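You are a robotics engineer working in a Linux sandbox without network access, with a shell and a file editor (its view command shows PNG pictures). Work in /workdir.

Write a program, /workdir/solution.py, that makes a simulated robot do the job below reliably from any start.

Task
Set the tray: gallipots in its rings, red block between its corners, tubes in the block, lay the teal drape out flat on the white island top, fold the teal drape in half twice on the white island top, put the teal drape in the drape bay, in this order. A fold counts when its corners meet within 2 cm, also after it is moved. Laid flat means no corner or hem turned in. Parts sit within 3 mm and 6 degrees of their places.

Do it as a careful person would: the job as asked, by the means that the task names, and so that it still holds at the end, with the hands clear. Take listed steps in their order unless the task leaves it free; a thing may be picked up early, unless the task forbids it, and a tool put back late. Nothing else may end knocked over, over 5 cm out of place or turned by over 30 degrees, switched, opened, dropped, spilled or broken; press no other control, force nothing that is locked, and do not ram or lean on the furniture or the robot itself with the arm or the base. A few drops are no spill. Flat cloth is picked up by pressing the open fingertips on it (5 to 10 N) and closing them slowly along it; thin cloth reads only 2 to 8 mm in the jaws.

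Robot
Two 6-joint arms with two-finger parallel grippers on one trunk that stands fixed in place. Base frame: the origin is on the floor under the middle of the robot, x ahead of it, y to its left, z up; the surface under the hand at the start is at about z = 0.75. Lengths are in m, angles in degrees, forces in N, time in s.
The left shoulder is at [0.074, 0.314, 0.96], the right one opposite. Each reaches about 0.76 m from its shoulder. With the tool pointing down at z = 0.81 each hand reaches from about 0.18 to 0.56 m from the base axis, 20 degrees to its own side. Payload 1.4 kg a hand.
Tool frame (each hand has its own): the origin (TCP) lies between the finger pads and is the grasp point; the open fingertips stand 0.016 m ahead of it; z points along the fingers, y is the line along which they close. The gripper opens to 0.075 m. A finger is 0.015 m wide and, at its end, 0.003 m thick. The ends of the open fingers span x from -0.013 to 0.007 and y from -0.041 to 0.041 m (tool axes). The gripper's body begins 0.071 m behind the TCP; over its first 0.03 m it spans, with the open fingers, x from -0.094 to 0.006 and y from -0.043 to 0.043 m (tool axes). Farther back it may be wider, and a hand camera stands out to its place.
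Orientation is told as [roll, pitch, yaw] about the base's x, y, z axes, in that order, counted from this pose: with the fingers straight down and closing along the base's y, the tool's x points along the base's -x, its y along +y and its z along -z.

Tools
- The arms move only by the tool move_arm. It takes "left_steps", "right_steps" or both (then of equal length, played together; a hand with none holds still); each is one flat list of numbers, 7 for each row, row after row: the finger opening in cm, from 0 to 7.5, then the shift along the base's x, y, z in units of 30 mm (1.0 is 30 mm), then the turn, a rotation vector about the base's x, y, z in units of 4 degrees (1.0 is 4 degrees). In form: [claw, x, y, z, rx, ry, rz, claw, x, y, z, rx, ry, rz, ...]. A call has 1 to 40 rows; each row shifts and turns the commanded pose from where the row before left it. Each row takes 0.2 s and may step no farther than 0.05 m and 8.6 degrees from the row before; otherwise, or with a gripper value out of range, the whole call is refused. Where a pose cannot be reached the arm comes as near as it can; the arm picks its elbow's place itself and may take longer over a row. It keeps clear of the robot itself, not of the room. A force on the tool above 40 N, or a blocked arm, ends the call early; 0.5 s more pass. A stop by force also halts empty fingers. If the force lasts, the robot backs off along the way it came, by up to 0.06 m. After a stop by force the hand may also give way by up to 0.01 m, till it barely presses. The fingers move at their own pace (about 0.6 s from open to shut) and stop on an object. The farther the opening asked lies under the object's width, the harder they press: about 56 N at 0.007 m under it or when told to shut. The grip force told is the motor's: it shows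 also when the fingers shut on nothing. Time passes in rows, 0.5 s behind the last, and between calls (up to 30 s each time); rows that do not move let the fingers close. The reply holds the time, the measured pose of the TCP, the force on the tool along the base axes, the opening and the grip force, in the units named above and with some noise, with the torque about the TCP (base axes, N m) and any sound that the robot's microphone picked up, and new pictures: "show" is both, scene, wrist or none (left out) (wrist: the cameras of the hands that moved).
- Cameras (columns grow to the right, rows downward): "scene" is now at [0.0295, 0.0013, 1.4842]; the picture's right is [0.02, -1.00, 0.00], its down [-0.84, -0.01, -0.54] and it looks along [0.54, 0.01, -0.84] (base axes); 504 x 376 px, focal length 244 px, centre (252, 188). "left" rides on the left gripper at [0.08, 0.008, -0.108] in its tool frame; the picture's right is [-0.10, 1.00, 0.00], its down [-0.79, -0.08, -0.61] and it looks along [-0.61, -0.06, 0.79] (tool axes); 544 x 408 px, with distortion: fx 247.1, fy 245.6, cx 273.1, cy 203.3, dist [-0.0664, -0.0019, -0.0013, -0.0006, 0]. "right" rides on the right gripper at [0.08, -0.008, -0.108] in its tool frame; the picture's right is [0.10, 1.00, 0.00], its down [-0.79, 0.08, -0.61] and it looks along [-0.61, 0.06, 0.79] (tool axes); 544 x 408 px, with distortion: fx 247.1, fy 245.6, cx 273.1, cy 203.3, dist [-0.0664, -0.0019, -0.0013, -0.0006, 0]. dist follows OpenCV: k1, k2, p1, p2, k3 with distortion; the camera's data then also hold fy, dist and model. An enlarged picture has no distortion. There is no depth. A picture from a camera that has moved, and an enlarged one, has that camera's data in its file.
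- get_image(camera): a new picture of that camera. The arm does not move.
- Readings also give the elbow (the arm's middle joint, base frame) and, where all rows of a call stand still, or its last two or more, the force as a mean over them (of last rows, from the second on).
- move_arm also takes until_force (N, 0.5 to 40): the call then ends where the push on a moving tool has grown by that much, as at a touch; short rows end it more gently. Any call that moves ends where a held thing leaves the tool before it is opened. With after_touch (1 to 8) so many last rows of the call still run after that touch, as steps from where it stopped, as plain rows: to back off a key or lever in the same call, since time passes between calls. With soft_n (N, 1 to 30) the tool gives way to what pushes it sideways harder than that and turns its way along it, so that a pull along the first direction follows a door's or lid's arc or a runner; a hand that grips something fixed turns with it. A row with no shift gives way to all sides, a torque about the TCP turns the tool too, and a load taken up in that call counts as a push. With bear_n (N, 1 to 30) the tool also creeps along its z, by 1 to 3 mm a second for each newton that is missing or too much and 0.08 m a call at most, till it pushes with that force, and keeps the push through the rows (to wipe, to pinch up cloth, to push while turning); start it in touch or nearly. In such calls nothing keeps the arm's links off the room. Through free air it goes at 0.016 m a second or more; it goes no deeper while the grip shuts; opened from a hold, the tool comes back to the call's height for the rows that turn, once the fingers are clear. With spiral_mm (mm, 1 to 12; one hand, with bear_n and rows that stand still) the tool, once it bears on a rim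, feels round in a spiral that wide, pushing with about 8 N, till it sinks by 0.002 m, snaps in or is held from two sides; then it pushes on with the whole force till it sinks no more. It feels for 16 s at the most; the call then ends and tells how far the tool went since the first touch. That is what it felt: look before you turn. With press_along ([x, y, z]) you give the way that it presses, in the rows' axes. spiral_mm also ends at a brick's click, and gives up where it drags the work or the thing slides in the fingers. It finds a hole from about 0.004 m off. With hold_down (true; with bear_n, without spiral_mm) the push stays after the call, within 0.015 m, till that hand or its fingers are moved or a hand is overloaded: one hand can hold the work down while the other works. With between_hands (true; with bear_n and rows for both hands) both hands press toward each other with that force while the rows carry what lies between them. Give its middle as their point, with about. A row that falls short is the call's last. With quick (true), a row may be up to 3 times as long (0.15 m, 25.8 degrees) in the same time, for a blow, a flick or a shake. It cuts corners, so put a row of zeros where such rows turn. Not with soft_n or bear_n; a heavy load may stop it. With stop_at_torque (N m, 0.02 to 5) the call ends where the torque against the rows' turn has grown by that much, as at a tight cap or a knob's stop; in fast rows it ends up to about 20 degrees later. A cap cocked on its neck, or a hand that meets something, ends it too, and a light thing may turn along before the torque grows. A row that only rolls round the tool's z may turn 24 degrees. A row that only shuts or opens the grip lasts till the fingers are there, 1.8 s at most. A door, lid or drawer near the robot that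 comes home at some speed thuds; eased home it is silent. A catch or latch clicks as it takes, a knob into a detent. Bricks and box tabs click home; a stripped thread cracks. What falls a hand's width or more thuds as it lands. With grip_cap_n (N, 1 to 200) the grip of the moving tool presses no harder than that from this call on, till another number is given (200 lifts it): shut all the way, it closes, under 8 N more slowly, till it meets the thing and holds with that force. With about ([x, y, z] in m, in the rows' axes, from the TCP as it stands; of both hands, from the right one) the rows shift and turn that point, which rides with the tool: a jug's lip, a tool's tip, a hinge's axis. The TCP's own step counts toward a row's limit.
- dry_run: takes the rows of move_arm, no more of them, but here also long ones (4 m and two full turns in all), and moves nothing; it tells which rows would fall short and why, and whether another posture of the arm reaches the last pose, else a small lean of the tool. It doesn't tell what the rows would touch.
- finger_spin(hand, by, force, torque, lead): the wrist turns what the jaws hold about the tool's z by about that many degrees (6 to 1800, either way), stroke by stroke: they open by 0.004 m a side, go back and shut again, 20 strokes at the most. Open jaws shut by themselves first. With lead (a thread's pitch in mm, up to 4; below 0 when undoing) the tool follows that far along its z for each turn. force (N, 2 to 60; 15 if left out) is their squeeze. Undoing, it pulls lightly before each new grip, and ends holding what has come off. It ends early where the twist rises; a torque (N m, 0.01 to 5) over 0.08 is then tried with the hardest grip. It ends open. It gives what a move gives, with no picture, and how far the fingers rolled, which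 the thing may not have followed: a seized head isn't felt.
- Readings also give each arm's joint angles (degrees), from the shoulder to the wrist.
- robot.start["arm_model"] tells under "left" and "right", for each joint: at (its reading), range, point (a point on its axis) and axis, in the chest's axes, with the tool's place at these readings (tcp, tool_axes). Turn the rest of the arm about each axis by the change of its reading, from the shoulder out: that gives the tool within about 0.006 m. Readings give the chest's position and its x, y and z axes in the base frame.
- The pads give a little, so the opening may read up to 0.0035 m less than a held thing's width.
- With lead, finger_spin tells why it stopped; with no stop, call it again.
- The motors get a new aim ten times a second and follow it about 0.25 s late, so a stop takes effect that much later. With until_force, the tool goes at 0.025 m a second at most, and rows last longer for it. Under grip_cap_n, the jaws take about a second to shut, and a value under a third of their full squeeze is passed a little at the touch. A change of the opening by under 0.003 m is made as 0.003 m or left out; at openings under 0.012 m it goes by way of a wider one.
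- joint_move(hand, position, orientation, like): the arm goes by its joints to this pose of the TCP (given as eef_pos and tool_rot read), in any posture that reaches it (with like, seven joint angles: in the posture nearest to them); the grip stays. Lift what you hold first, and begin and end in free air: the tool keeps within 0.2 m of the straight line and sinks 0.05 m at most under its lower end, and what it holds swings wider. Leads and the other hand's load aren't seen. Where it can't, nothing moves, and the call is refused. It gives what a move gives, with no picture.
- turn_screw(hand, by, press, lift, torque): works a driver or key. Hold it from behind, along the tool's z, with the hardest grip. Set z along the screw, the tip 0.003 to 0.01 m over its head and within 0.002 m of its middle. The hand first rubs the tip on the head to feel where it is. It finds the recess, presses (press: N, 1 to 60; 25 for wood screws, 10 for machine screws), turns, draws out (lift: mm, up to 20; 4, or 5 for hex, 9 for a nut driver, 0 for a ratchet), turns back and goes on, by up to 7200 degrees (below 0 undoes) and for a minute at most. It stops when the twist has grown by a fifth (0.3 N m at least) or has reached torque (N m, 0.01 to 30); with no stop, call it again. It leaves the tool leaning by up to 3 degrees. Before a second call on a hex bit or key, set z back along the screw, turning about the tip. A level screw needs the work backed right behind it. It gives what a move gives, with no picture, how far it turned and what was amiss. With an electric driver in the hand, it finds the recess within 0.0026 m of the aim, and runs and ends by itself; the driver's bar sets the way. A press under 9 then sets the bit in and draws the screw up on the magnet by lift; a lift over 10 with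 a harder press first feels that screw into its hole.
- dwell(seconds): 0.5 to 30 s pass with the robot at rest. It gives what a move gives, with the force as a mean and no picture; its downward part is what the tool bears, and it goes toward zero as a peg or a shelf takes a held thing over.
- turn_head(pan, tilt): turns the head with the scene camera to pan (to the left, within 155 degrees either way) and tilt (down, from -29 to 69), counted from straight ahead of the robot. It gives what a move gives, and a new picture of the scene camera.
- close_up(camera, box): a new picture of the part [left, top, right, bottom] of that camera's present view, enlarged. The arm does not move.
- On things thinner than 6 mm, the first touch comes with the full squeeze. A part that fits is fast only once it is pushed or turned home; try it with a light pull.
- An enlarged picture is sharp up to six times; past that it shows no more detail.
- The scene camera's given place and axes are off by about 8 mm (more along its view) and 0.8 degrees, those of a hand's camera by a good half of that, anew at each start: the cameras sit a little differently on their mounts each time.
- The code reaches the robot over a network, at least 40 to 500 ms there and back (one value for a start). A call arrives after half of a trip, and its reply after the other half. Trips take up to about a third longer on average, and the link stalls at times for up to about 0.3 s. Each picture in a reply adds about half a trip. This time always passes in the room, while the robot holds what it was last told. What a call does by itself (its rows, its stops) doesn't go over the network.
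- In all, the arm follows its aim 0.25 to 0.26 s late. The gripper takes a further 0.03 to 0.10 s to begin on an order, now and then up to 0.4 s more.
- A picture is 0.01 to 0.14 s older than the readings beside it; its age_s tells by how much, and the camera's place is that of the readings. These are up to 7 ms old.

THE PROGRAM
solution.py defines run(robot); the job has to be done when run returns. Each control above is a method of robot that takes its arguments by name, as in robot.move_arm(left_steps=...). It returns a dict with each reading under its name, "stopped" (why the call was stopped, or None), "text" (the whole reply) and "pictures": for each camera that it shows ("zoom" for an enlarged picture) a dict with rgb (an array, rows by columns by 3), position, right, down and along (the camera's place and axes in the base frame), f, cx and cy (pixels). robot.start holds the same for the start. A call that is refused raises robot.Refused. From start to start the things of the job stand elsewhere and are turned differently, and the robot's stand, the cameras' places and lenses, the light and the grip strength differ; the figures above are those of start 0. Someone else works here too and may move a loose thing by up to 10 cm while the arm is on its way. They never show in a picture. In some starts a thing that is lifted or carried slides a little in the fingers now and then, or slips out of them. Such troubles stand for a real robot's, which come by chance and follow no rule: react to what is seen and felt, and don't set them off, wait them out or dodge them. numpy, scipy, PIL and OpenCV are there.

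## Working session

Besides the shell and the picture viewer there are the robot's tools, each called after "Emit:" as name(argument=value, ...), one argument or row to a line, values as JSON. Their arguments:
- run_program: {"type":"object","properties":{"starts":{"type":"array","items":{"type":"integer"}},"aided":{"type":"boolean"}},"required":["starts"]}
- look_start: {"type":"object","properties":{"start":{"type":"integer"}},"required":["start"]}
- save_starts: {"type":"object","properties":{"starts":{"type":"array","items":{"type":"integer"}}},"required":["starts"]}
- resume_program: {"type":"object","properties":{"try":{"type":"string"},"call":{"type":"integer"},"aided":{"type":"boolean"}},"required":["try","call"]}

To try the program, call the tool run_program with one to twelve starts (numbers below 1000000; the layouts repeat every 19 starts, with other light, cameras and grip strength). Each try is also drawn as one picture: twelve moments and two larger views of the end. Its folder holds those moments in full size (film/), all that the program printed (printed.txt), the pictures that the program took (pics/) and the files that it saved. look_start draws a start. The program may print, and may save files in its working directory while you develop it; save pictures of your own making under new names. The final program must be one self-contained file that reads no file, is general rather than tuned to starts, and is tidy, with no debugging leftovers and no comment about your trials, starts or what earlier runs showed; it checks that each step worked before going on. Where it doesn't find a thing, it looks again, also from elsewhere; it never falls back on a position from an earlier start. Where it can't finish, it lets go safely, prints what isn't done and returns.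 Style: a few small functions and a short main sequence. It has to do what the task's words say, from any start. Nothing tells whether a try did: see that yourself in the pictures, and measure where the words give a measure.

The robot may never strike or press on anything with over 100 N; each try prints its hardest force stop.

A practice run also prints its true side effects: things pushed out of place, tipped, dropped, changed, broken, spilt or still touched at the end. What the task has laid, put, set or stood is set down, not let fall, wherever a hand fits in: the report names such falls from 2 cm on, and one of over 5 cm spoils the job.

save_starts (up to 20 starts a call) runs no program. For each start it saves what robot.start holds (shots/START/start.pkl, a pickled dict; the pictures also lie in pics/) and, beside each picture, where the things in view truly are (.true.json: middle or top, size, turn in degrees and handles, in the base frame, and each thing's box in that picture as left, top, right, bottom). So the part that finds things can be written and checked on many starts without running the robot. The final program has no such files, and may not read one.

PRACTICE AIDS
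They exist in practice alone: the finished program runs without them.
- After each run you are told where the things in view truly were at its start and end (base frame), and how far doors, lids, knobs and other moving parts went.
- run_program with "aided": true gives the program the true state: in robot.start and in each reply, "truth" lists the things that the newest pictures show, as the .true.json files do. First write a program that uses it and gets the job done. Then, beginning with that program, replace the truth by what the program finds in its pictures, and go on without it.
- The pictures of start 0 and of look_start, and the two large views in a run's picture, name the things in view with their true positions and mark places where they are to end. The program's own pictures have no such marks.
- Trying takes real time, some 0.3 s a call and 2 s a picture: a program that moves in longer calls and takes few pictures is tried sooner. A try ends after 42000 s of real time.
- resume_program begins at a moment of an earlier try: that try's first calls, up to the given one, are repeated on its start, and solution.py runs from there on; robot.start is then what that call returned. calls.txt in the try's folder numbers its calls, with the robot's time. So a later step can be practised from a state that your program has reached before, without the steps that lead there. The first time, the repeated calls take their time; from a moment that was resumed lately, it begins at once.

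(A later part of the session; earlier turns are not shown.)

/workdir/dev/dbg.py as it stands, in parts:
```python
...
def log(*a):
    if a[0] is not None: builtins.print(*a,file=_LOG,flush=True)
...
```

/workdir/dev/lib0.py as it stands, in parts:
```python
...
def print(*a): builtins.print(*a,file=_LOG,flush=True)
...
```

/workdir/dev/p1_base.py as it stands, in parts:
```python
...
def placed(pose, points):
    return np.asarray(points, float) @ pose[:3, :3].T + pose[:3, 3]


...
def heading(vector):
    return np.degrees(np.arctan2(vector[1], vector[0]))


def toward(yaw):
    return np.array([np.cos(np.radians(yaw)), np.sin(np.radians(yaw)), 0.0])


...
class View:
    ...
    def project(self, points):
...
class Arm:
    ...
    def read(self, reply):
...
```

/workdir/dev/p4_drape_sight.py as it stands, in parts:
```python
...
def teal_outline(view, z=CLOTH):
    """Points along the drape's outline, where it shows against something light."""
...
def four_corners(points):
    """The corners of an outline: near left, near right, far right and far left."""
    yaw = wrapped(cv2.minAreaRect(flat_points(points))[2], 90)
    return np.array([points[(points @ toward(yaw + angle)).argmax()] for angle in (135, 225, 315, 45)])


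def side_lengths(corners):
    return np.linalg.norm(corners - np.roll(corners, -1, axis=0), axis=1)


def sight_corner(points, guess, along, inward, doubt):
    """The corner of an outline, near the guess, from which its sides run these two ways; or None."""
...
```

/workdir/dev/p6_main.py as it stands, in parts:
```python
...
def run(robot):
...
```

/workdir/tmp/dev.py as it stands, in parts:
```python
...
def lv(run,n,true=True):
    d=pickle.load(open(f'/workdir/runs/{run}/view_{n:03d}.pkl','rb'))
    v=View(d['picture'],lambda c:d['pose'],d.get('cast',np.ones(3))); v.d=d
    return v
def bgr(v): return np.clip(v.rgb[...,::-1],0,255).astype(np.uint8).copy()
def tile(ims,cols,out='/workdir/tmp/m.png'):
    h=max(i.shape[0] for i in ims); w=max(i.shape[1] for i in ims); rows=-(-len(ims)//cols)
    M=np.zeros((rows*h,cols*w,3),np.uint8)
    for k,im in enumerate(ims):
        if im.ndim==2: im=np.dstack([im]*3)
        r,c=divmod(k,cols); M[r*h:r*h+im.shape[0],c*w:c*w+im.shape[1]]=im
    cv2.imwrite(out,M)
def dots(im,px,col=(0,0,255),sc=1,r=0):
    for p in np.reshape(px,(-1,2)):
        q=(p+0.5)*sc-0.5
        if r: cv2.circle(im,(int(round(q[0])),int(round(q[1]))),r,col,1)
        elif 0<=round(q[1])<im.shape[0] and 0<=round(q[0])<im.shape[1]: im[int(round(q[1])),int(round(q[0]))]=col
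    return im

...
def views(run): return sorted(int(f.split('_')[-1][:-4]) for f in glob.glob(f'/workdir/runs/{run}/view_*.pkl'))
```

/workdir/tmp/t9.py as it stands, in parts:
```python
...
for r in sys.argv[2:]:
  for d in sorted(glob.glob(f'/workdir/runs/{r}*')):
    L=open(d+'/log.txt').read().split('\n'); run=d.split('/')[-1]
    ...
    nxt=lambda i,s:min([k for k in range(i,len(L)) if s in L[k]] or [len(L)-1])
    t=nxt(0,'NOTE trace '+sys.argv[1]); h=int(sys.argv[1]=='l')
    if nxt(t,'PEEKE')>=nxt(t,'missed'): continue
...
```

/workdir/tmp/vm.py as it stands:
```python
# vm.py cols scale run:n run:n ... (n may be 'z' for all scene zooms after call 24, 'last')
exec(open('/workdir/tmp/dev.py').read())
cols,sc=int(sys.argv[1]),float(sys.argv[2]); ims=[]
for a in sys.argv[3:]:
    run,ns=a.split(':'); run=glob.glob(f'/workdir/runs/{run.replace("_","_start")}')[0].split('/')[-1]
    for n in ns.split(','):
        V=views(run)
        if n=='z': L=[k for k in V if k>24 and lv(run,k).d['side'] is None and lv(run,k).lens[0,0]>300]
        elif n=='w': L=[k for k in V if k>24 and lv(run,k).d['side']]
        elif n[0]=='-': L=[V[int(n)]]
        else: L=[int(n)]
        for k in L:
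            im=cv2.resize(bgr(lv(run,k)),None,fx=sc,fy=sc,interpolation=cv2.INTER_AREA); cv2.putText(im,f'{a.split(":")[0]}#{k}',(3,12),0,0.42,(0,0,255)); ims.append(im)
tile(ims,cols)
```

```bash
cd /workdir && sed -n '/traced l/,/DUMP fold_again/p' runs/105_start76/log.txt | grep -E 'free|PEEK|release|get_image' | cut -c1-200 | sed 's/get_image t=None//; s/NOTE//' | tr '\n' ';'; echo; sed -n '/key s /,$p' runs/105_start85/log.txt | cut -c1-230 | head -40; python3 - <<'EOF'
exec(open('/workdir/tmp/dev.py').read())
print(views('105_start85')[-8:],views('105_start76')[-20:])
EOF
```

```text
PEEKW 360;#361  {'camera': 'scene'} taken;#363  {'camera': 'right'} taken; free right None;#364  {'camera': 'left'} taken; free left None;#366  {'camera': 'right'} taken; free right None;#367  {'camera': 'left'} taken; free left None;#369  {'camera': 'right'} taken; free right ([-11, 59], [-1, -12]);#370  {'camera': 'left'} taken; free left None;#375  {'camera': 'left'} taken; free left None;PEEKF 375; free right ([-1, -5], [-9, -37]);#381  {'camera': 'right'} taken; free right None;PEEKF 381;#385  {'camera': 'scene'} taken; release [([-48, -27, 17], 'took', [14, 23], 'z', [-0.25, -0.38, -0.89], 'y', [0.97, -0.15, -0.21]), ([-27, 21, 15], 'took', [14, 23], 'z', [-0.41, 0.48, -0.78], 'y', [-0.84, 0.13, 0.52])];PEEK 391;
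NOTE key s [[-1, 2, 4], [-3, -6, 3], [-12, -7, 6]] max 15
#418 move_arm t=606.1 | l n=29 at [ 0.457  -0.1102  0.8297] err [-4.6  5.8  3. ][-0.3 -1.7  2.2  0.1 -0.6  0.5] F[-5.7  7.   0.4] w=0.0641 g=0.1 
#419 get_image t=None {'camera': 'left'} taken
#420 move_arm t=607.6 | l n=4 at [ 0.4833 -0.1265  0.78  ] err [-1.6  1.9  5.2][-0.3 -0.9  0.5  0.7 -1.   0.2] F[-6.7  5.5  0.9] w=0.0641 g=0.1 
#421 move_arm t=609.6 | l n=7 at [ 0.4833 -0.1244  0.7596] err [-1.4  3.9 -3.3][-0.2 -0.3  1.2 -0.4 -0.1 -0.3] F[ 0.  -1.1 11. ] w=0.0641 g=0.1 
#422 move_arm t=610.8 | l n=3 at [ 0.4858 -0.1282  0.7824] err [-0.5  1.4  7.3][-0.1 -1.7  1.9 -0.8 -0.   0.2] F[ 1.   0.6 -2.5] w=0.0641 g=0.1 
#423 move_arm t=612.8 | l n=7 at [ 0.4854 -0.1271  0.7619] err [-0.8  2.5 -1.1][-0.  -0.6  1.5 -0.9  0.2 -0.4] F[ 1.5 -1.7 11. ] w=0.0641 g=0.1 
#424 move_arm t=620.6 | l n=7 at [ 0.4895 -0.1219  0.7626] err [ 4.   5.2 -0.4][-0.6 -0.3  0.8 -0.6  0.1 -0.3] F[ 3.7 -2.5  3.9] w=0.0081 g=17.4 
NOTE key gather l 0.0081 lean 36 [18.  7.]
#425 move_arm t=621.8 | l n=3 at [ 0.4913 -0.129   0.7875] err [ 5.8 -1.9 12.4][-0.4 -1.4  0.7 -1.2 -0.6  0. ] F[-0.4 -0.1 -1.7] w=0.0081 g=16.8 
#426 get_image t=None {'camera': 'scene'} taken
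DRAPE [[647, -300, 754], [645, -306, 754], [636, -306, 757], [648, -301, 751]] {'top_z': 0.806, 'lies_open': 0.25}
NOTE key h [[-1, 1, 3], [-3, -5, 3], [-12, -5, 6]] max 14
#427 move_arm t=628.7 | l n=30 at [0.4319 0.1753 0.7946] err [-0.3 -2.7 12.1][-0.3 -1.8 -0.3  1.6 -1.6 -0.1] F[ 3.4 -1.9 -1.2] w=0.0026 g=58.0 
#428 get_image t=None {'camera': 'scene'} taken
DRAPE [[609, 30, 769], [610, 28, 772], [604, 21, 771], [609, 29, 768]] {'top_z': 0.808, 'lies_open': 0.24}
NOTE key c [[0, 1, 1], [1, -1, 4], [-5, -8, 3]] max 10
#429 move_arm t=629.6 | l n=1 at [0.43   0.1776 0.789 ] err [-2.2 -0.8  6.6][-0.4 -1.1 -0.1  1.4 -1.4 -0.4] F[ 1.7 -0.5  1.1] w=0.0026 g=57.3 
#430 move_arm t=630.4 | l n=1 at [0.4284 0.178  0.7827] err [-3.7 -0.4  0.4][-0.3 -0.  -0.1  1.  -1.3 -0.4] F[-1.1  0.6  1.6] w=0.0026 g=57.8 
#431 get_image t=None {'camera': 'scene'} taken
DRAPE [[609, 31, 765], [609, 28, 768], [603, 22, 767], [609, 30, 764]] {'top_z': 0.797, 'lies_open': 0.24}
NOTE release [([432, 172, 768], 'took', [12, 12], 'z', [0.23, -0.36, -0.9], 'y', [0.79, 0.61, -0.04])]
#432 move_arm t=632.3 | l n=3 at [0.4268 0.1782 0.7818] err [-5.3 -0.2 -0.4][-0.3 -0.1  0.2  0.9 -1.1  0.1] F[-0.7  0.2  1.1] w=0.0597 g=0.0 
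#433 move_arm t=634.1 | l n=6 at [0.4326 0.178  0.8872] err [ 5.9  0.3 12.7][-0.7 -0.2 -2.7  2.4 -0.8  0.3] F[-2.2  0.5 -2.2] w=0.0597 g=0.0 
#434 move_arm t=638.5 | l n=19 at [0.1709 0.5268 0.9456] err [ 0.9 -3.3  5.6][ 0.3 -0.9 -0.4  1.1 -0.3  0.3] F[3.6 4.6 2.2] w=0.0597 g=0.0 
#435 turn_head t=639.6 {'pan': -6, 'tilt': 58}
#436 close_up t=None {'camera': 'scene', 'box': [175, 153, 259, 216]}
NOTE key bay [-73, -99] [139, 144]
DRAPE [[609, 31, 765], [609, 28, 768], [602, 21, 767], [609, 30, 763]] {'top_z': 0.791, 'lies_open': 0.26}
NOTE key b [[0, 1, 2], [0, -2, 5], [-7, -9, 4]] max 12
NOTE FAILED Failed('the drape does not lie within its bay') [('run', 1868), ('attempt', 1856), ('stow', 1826)]
#437 move_arm t=640.5 | r n=1 at [ 0.1703 -0.528   0.9363] err [-0.6  1.4 -1.1][ 0.   0.   0.3  0.  -0.1 -0.1] F[ 1.9 -3.1 -0.7] w=0.0119 g=0.1 
#438 move_arm t=641.3 | r n=1 at [ 0.1695 -0.5276  0.9372] err [-0.5  2.4 -2.7][ 0.1  0.6  0.1  0.4 -0.1 -0.1] F[-1.3  4.2 -2. ] w=0.0119 g=0.1 
#439 move_arm t=642.1 | l n=1 at [0.1693 0.523  0.9463] err [-1.3 -3.   1.1][-0.1  0.  -0.1  0.9 -0.1  0.3] F[ 0.9  2.6 -0.7] w=0.0597 g=0.1 
#440 move_arm t=642.9 | l n=1 at [0.1699 0.5285 0.9401] err [-0.  -1.5  0.2][-0.1  0.3 -0.3  0.6 -0.2  0.3] F[-0.5 -0.6  1.6] w=0.0597 g=0.0 
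[416, 417, 419, 426, 428, 431, 435, 436] [370, 375, 381, 385, 390, 391, 392, 393, 413, 414, 421, 422, 424, 432, 434, 437, 441, 442, 443, 444]
```

```bash
cd /workdir && python3 tmp/vm.py 4 0.68 105_85:417,419,426,436 105_76:363,366,369,381,364,370,375,391
```

```text
(no output)
```

View /workdir/tmp/m.png

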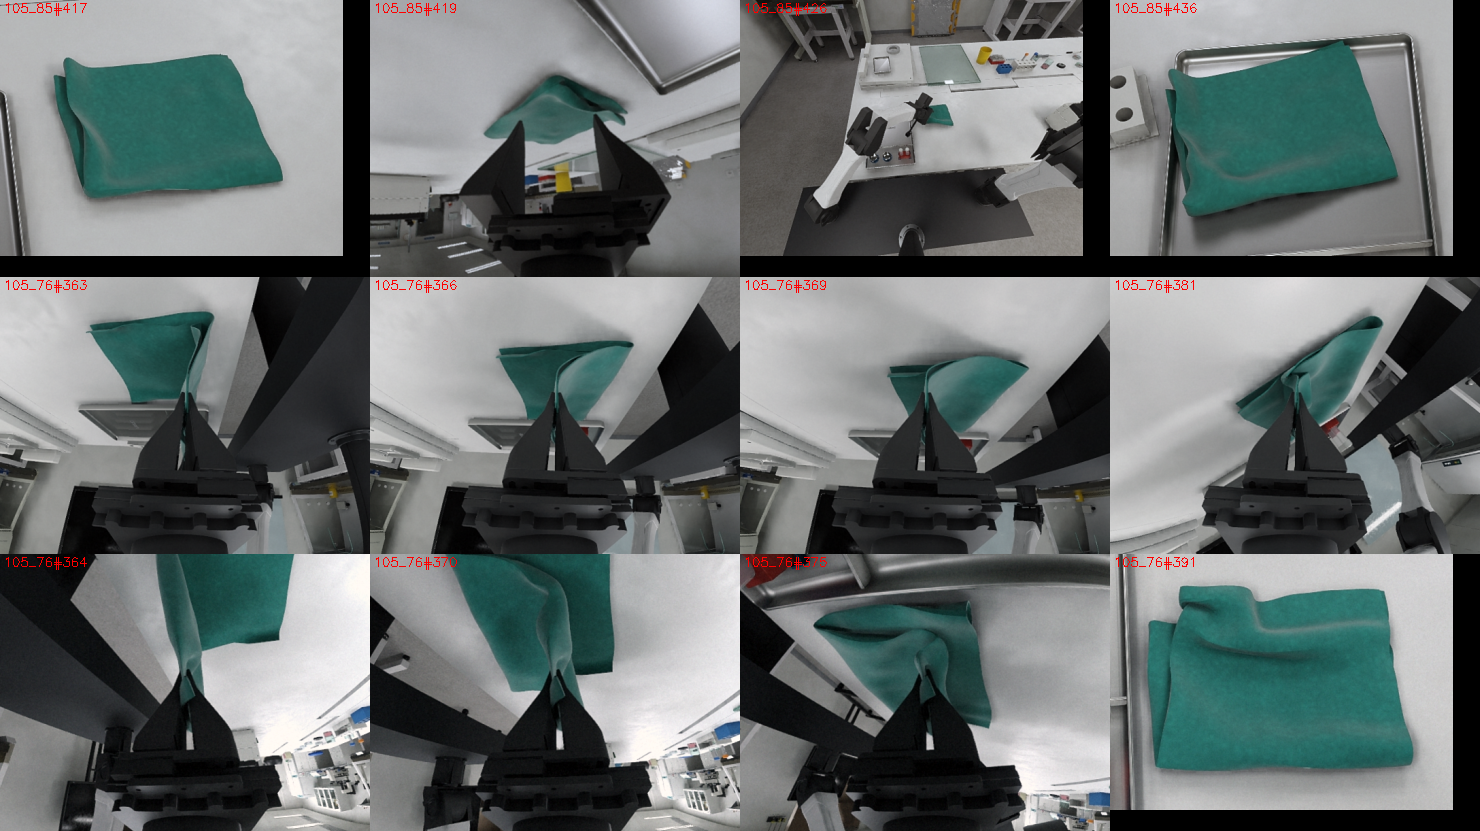

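```bash
cd /workdir && cat > tmp/t12.py <<'EOF'
exec(open('/workdir/tmp/dev.py').read())
import re
mm=lambda v:str((np.asarray(v)*1000).round().astype(int).tolist()).replace(' ','')
for r in sys.argv[1:]:
  for d in sorted(glob.glob(f'/workdir/runs/{r}*')):
    T=open(d+'/log.txt').read(); L=T.split('\n'); run=d.split('/')[-1]
    nxt=lambda i,s:min([k for k in range(i,len(L)) if s in L[k]] or [len(L)-1])
    m=nxt(0,'DUMP turned'); g=nxt(m,'key gather')
    z=[int(l.split()[0][1:]) for l in L[m:g] if 'close_up' in l and 'scene' in l]
    if not z: continue
    o=[]
    for n in (z[0],z[-1]):
        c=four_corners(teal_outline(lv(run,n))); o.append(f"{mm(side_lengths(c)-[.206,.353,.206,.353])} yaw {heading(c[2]+c[3]-c[0]-c[1]):.0f}/{heading(c[0]-c[1])-90:.0f}/{heading(c[3]-c[2])-90:.0f} {mm(c[0,:2])}")
    fr=re.findall(r'NOTE free (.)\w+ \(?(None|\[[^\]]*\])','\n'.join(L[g:]))
    print(run.replace('start',''),re.findall(r'key V (\d)',T)[0],*o,' '.join(a+b.replace(' ','').replace('None','-') for a,b in fr))
EOF
python3 tmp/t12.py 105; python3 - <<'EOF'
exec(open('/workdir/tmp/dev.py').read())
for n in (360,363,366,369,375,381,391):
    v=lv('105_start76',n); print(n,(np.array(v.d['truth']['teal drape'][0]['own_corners'])*1000).round().astype(int).tolist(),[(placed(a,[0,0,0.016])*1000).round().tolist() for a in v.d['arms']],v.d['arms'][0][:3,2].round(2))
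EOF
```

```text
105_76 1 [-36,14,-5,12] yaw 2/6/6 [309,-88] [-6,22,-7,19] yaw -8/-7/-6 [442,-48] r- l- r- l- r[-11,59] l- l- r[-1,-5] r-
105_77 2 [-3,6,-4,1] yaw -3/-0/1 [332,-63] [-15,23,-5,11] yaw -10/-10/-6 [419,-87] r[-4,13] l- r[0,0] l[5,3] r[0,-1] l[0,0] l[-2,2] l[11,-6] r[0,-1] r[-9,-11]
105_78 1 [-33,11,-6,-14] yaw 5/4/11 [319,-112] [-12,28,-9,13] yaw -0/-1/3 [419,-96] r[1,-2] l[-2,1] r[2,0] l[0,1] r[0,3] l[0,1] l[0,0] l[6,-3] r[-1,-5] r[2,-3]
105_79 2 [-3,23,-9,0] yaw 4/4/11 [308,-56] [-4,28,-11,11] yaw -9/-9/-4 [444,-49] r- l- r- l- r- l- l- r-
105_80 1 [-6,18,-9,2] yaw -1/-0/4 [329,-75] [-6,23,-9,17] yaw -14/-13/-11 [455,-76] r- l[4,-14] r[-12,11] l[-2,1] r[0,2] l[0,1] l[0,-1] l[2,-5] r[-1,-2] r[-7,-2]
105_81 2 [-43,21,-8,8] yaw 4/5/9 [309,-82] [-5,24,-11,13] yaw -7/-7/-3 [456,-41] r[-11,10] l- r[1,1] l[2,-7] r[0,0] l[-1,1] l[1,-1] l[0,-3] r[-1,-3] r[-2,-4]
105_82 1 [-22,27,-9,4] yaw -0/-1/5 [322,-59] [-8,31,-12,14] yaw -12/-13/-8 [455,-41] 
105_83 2 [-21,18,-6,7] yaw 1/2/6 [315,-61] [-6,22,-9,12] yaw -8/-7/-4 [448,-55] r[-3,28] l- r[-1,-1] l[-6,-7] r[0,0] l[0,1] l[0,0] l- r[0,0] r[-4,-4]
105_84 1 [-14,17,-7,3] yaw -2/-2/2 [327,-71] [-15,24,-3,12] yaw -10/-9/-6 [433,-83] r[-1,12] l- r[2,2] l[-2,2] r[0,0] l[-1,2] l[0,0] l[5,-1] r[-1,-3] r[-5,1]
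105_85 2 [-3,15,-11,9] yaw -2/-1/1 [321,-101] [-3,18,-11,14] yaw -5/-3/-2 [425,-131] r[-15,20] l- r[4,2] l[5,-2] r[1,0] l[-1,0] l[-1,1] l[-9,0] r[-1,-4] r[10,3]
105_86 1 [-21,5,-5,4] yaw -2/-1/-1 [328,-82] [-6,7,-4,17] yaw -16/-14/-17 [460,-69] 
105_87 2 [-6,13,-4,2] yaw -1/0/3 [320,-46] [-6,21,-4,11] yaw -7/-5/-2 [423,-68] r[-7,15] l- r[1,1] l[7,-11] r[0,0] l[-2,1] l[-1,1] l[0,-3] r[-1,-3] r[-4,-6]
360 [[716, -285, 769], [420, -257, 807], [418, -254, 813], [716, -285, 751]] [[449.0, -107.0, 767.0], [424.0, -230.0, 794.0]] [ 0.68 -0.53 -0.52]
363 [[437, -181, 769], [280, -219, 916], [279, -214, 922], [437, -181, 751]] [[301.0, -56.0, 896.0], [285.0, -201.0, 894.0]] [-0.05 -0.41 -0.91]
366 [[438, -181, 769], [348, -237, 874], [347, -232, 879], [438, -181, 751]] [[353.0, -71.0, 853.0], [351.0, -219.0, 852.0]] [-0.05 -0.41 -0.91]
369 [[438, -181, 768], [381, -242, 844], [380, -236, 850], [438, -181, 751]] [[384.0, -77.0, 824.0], [384.0, -224.0, 822.0]] [-0.05 -0.41 -0.91]
375 [[447, -160, 762], [400, -186, 787], [403, -181, 793], [445, -155, 751]] [[391.0, -21.0, 765.0], [392.0, -166.0, 772.0]] [-0.34 -0.37 -0.86]
381 [[445, -161, 764], [401, -187, 795], [404, -182, 801], [443, -156, 751]] [[391.0, -21.0, 764.0], [393.0, -165.0, 774.0]] [-0.34 -0.37 -0.86]
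391 [[444, -171, 752], [453, -190, 751], [453, -184, 755], [441, -164, 751]] [[166.0, 526.0, 925.0], [167.0, -532.0, 927.0]] [-0.01 -0.01 -1.  ]
```

```bash
cd /workdir && cat > tmp/v3.py <<'EOF'
# v3.py side run_start...: head view, corner view (with sighting), entry, before shut, after
exec(open('/workdir/tmp/dev.py').read())
import re
ims=[]; side=sys.argv[1]
for a in sys.argv[2:]:
    run=a.replace('_','_start'); L=open(f'/workdir/runs/{run}/log.txt').read().split('\n')
    nxt=lambda i,s:min([k for k in range(i,len(L)) if s in L[k]] or [len(L)-1])
    t=nxt(0,'NOTE trace '+side); c=np.r_[eval(L[t][L[t].index('['):]),752]/1000
    ns=[int(L[t-1].split()[1]),int(L[nxt(t,'get_image')].split()[0][1:])]+[int(L[nxt(t,k)].split()[1]) for k in('PEEKC','PEEKW')]
    for k,n in enumerate(ns):
        v=lv(run,n); im=bgr(v)
        if k<2: dots(im,v.project(c),r=5)
        if k==1:
            s=sight_corner(teal_outline(v),c,toward(-98 if side=='l' else 82),toward(-8),0.05); print(a,None if s is None else ((s-c)*1000).round())
        if k and s is not None: dots(im,v.project(s),(255,0,0),r=5)
        im=cv2.resize(im,None,fx=0.66,fy=0.66,interpolation=cv2.INTER_AREA); cv2.putText(im,f'{a}#{n}',(3,12),0,0.42,(0,0,255)); ims.append(im)
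tile(ims,4)
EOF
python3 tmp/v3.py l 105_76 105_83 105_85 105_78
```

```text
105_76 [-11. -10.   0.]
105_83 [-11. -11.   0.]
105_85 [2. 1. 0.]
105_78 [2. 8. 0.]
```

View /workdir/tmp/m.png

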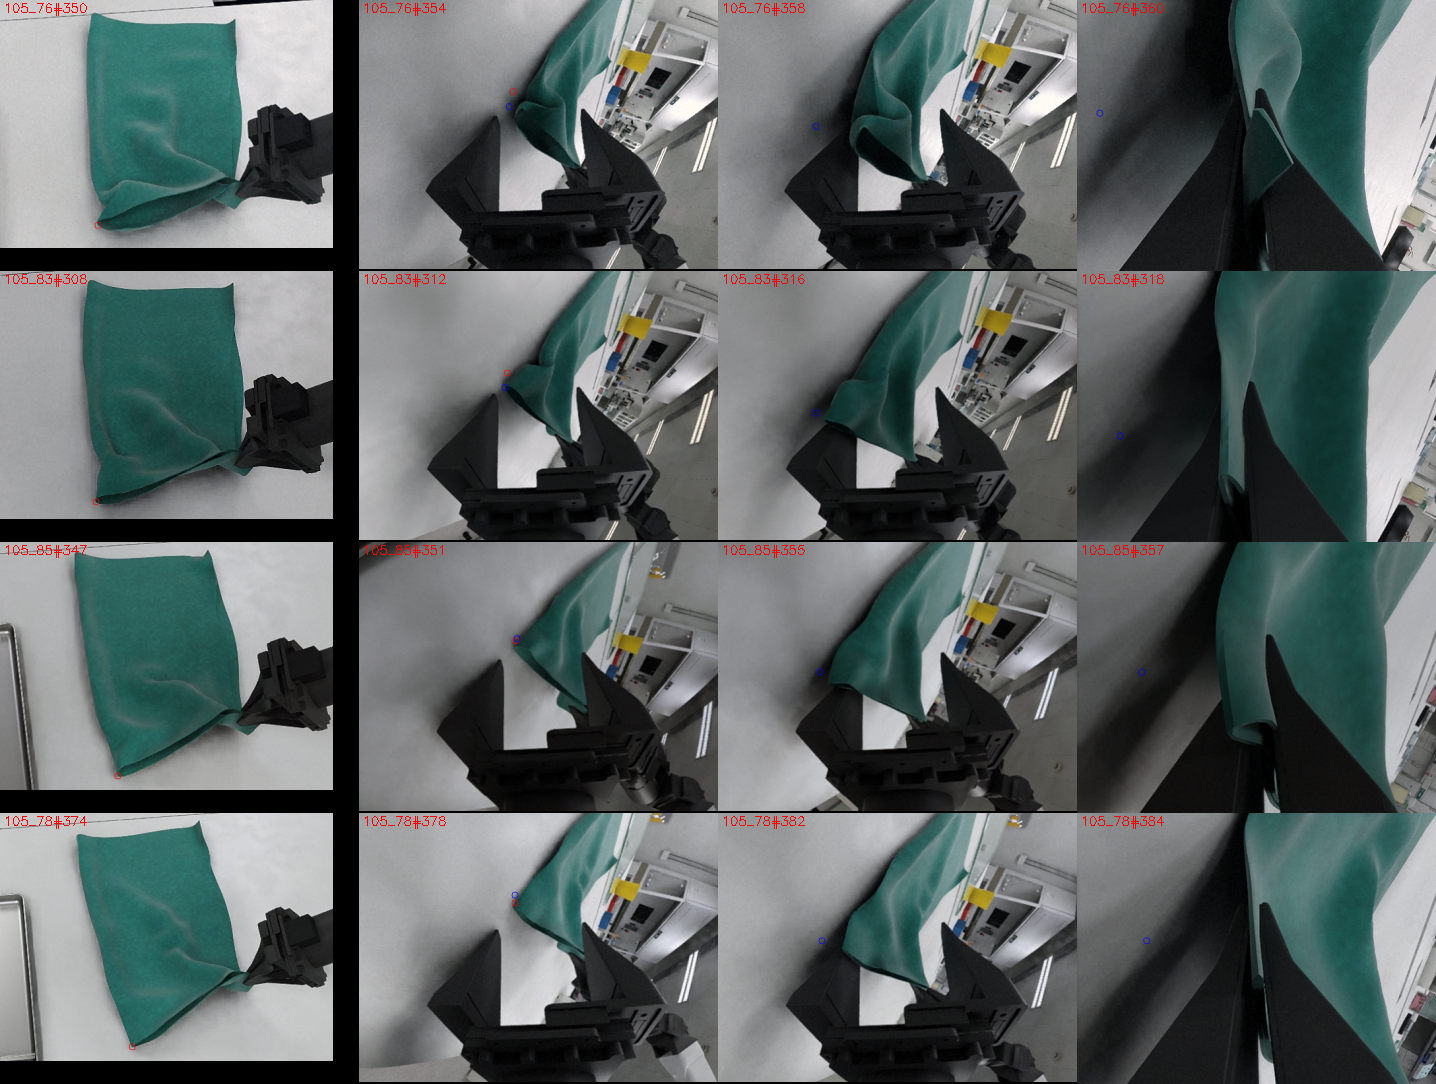

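```bash
cd /workdir && for s in 82 86; do sed -n '/DUMP turned/,/NOTE size/p' runs/105_start$s/log.txt | grep move_arm | cut -c1-170 | head -8; done; python3 - <<'EOF'
exec(open('/workdir/tmp/dev.py').read())
import re
ims=[]
for s in (82,86,80,79):
    run=f'105_start{s}'; L=open(f'runs/{run}/log.txt').read().split('\n')
    nxt=lambda i,s:min([k for k in range(i,len(L)) if s in L[k]] or [len(L)-1])
    m=nxt(0,'DUMP turned'); g=nxt(m,'NOTE size')
    z=[int(l.split()[0][1:]) for l in L[m:g] if 'close_up' in l and 'scene' in l]
    P=np.array([[float(x) for x in re.search(r'at \[([^\]]*)\]',l)[1].split()] for l in L[m:g] if 'move_arm' in l]); P=P[P[:,2]<0.772]; P[:,2]=0.752
    for n,p in zip(z[:2],P[[0,-1]]):
        v=lv(run,n); im=dots(bgr(v),v.project(p),r=5); ims.append(cv2.resize(im,None,fx=.66,fy=.66,interpolation=cv2.INTER_AREA))
        print(s,p,four_corners(teal_outline(v)).mean(0),v.d['truth']['teal drape'][0]['centre'])
tile(ims,4)
EOF
```

```text
#281 move_arm t=396.9 | r n=17 at [ 0.5316 -0.1464  0.809 ] err [-0.7  6.3  1.2][ 0.3  0.7 -1.7  1.  -1.1  0.2] F[-1.3 -0.9 -0.4] w=0.0123 g=0.1 
#282 move_arm t=397.9 | r n=2 at [ 0.5287 -0.152   0.7785] err [-3.6  0.8 -1.5][ 0.2 -0.3  0.9 -0.1  0.1  0.1] F[3.6 0.7 0.9] w=0.0123 g=0.1 
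#283 move_arm t=399.9 | r n=7 at [ 0.5304 -0.1521  0.767 ] err [-1.8  0.7 -0.9][ 0.1 -0.1  0.4 -0.1 -0.1 -0. ] F[2.8 0.9 5.5] w=0.0123 g=0.1 
#284 move_arm t=403.8 | r n=15 at [ 0.6393 -0.181   0.7691] err [ 3.2 -1.1  4.1][ 0.  -0.3 -0.  -0.4  0.7  0.3] F[3.  2.6 3.9] w=0.0123 g=0.2 
#285 move_arm t=405.4 | r n=4 at [ 0.6377 -0.1818  0.8118] err [-0.4 -0.6 -1.6][-0.   0.1  0.1 -0.1  0.1  0.1] F[ 9.1  2.2 -1.1] w=0.0123 g=0.0 
#286 move_arm t=409.8 | r n=19 at [ 0.1717 -0.5327  0.942 ] err [ 1.7 -2.7  2. ][ 0.2 -0.5 -0.1 -0.6  0.2  0.2] F[ 2.1 -2.9  1.2] w=0.0123 g=0.0 
#286 move_arm t=401.1 | r n=16 at [ 0.5315 -0.1797  0.8084] err [-1.2  1.8  0.6][ 0.1 -0.7  1.2 -0.8 -0.5 -0.1] F[-0.1  1.2 -0.9] w=0.0125 g=0.1 
#287 move_arm t=402.1 | r n=2 at [ 0.5301 -0.1813  0.7763] err [-2.6  0.2 -3.8][ 0.1  0.1  0.7 -0.3  0.  -0.1] F[-4.1 -0.4  1.4] w=0.0125 g=0.1 
#288 move_arm t=404.2 | r n=7 at [ 0.5316 -0.1819  0.7658] err [-1.1 -0.5 -2.1][-0.2 -0.2  0.8 -0.6 -0.4  0.3] F[-8.7 -1.9  6.9] w=0.0125 g=0.1 
#289 move_arm t=408.0 | r n=15 at [ 0.6373 -0.2235  0.7704] err [ 5.9 -2.1  5.6][-0.2 -0.4  0.1 -1.2  0.5  0.1] F[6.1 1.7 5.2] w=0.0125 g=0.2 
#290 move_arm t=409.7 | r n=4 at [ 0.6345 -0.2228  0.8123] err [-3.2  0.8 -3.4][ 0.1 -0.5  1.5 -0.8 -0.2  0. ] F[-6.3 -1.4 -2.1] w=0.0125 g=0.1 
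#291 move_arm t=413.9 | r n=18 at [ 0.1705 -0.5305  0.9427] err [ 0.5 -0.5  2.7][ 0.2  0.3 -0.9  0.8  0.3  0.2] F[ 2.8 -3.6  1.2] w=0.0125 g=0.0 
82 [ 0.5304 -0.1521  0.752 ] [ 0.5043 -0.152   0.752 ] [0.499, -0.158, 0.753]
82 [ 0.6393 -0.181   0.752 ] [ 0.6159 -0.1774  0.752 ] [0.607, -0.181, 0.752]
86 [ 0.5316 -0.1819  0.752 ] [ 0.5043 -0.1811  0.752 ] [0.506, -0.184, 0.754]
86 [ 0.6373 -0.2235  0.752 ] [ 0.6114 -0.2163  0.752 ] [0.612, -0.215, 0.752]
80 [ 0.5375 -0.1796  0.752 ] [ 0.5091 -0.179   0.752 ] [0.498, -0.191, 0.753]
80 [ 0.6406 -0.226   0.752 ] [ 0.6145 -0.2188  0.752 ] [0.6, -0.229, 0.752]
79 [ 0.4969 -0.1448  0.752 ] [ 0.4967 -0.1451  0.752 ] [0.506, -0.161, 0.752]
79 [ 0.6135 -0.1761  0.752 ] [ 0.6118 -0.179   0.752 ] [0.618, -0.194, 0.752]
```

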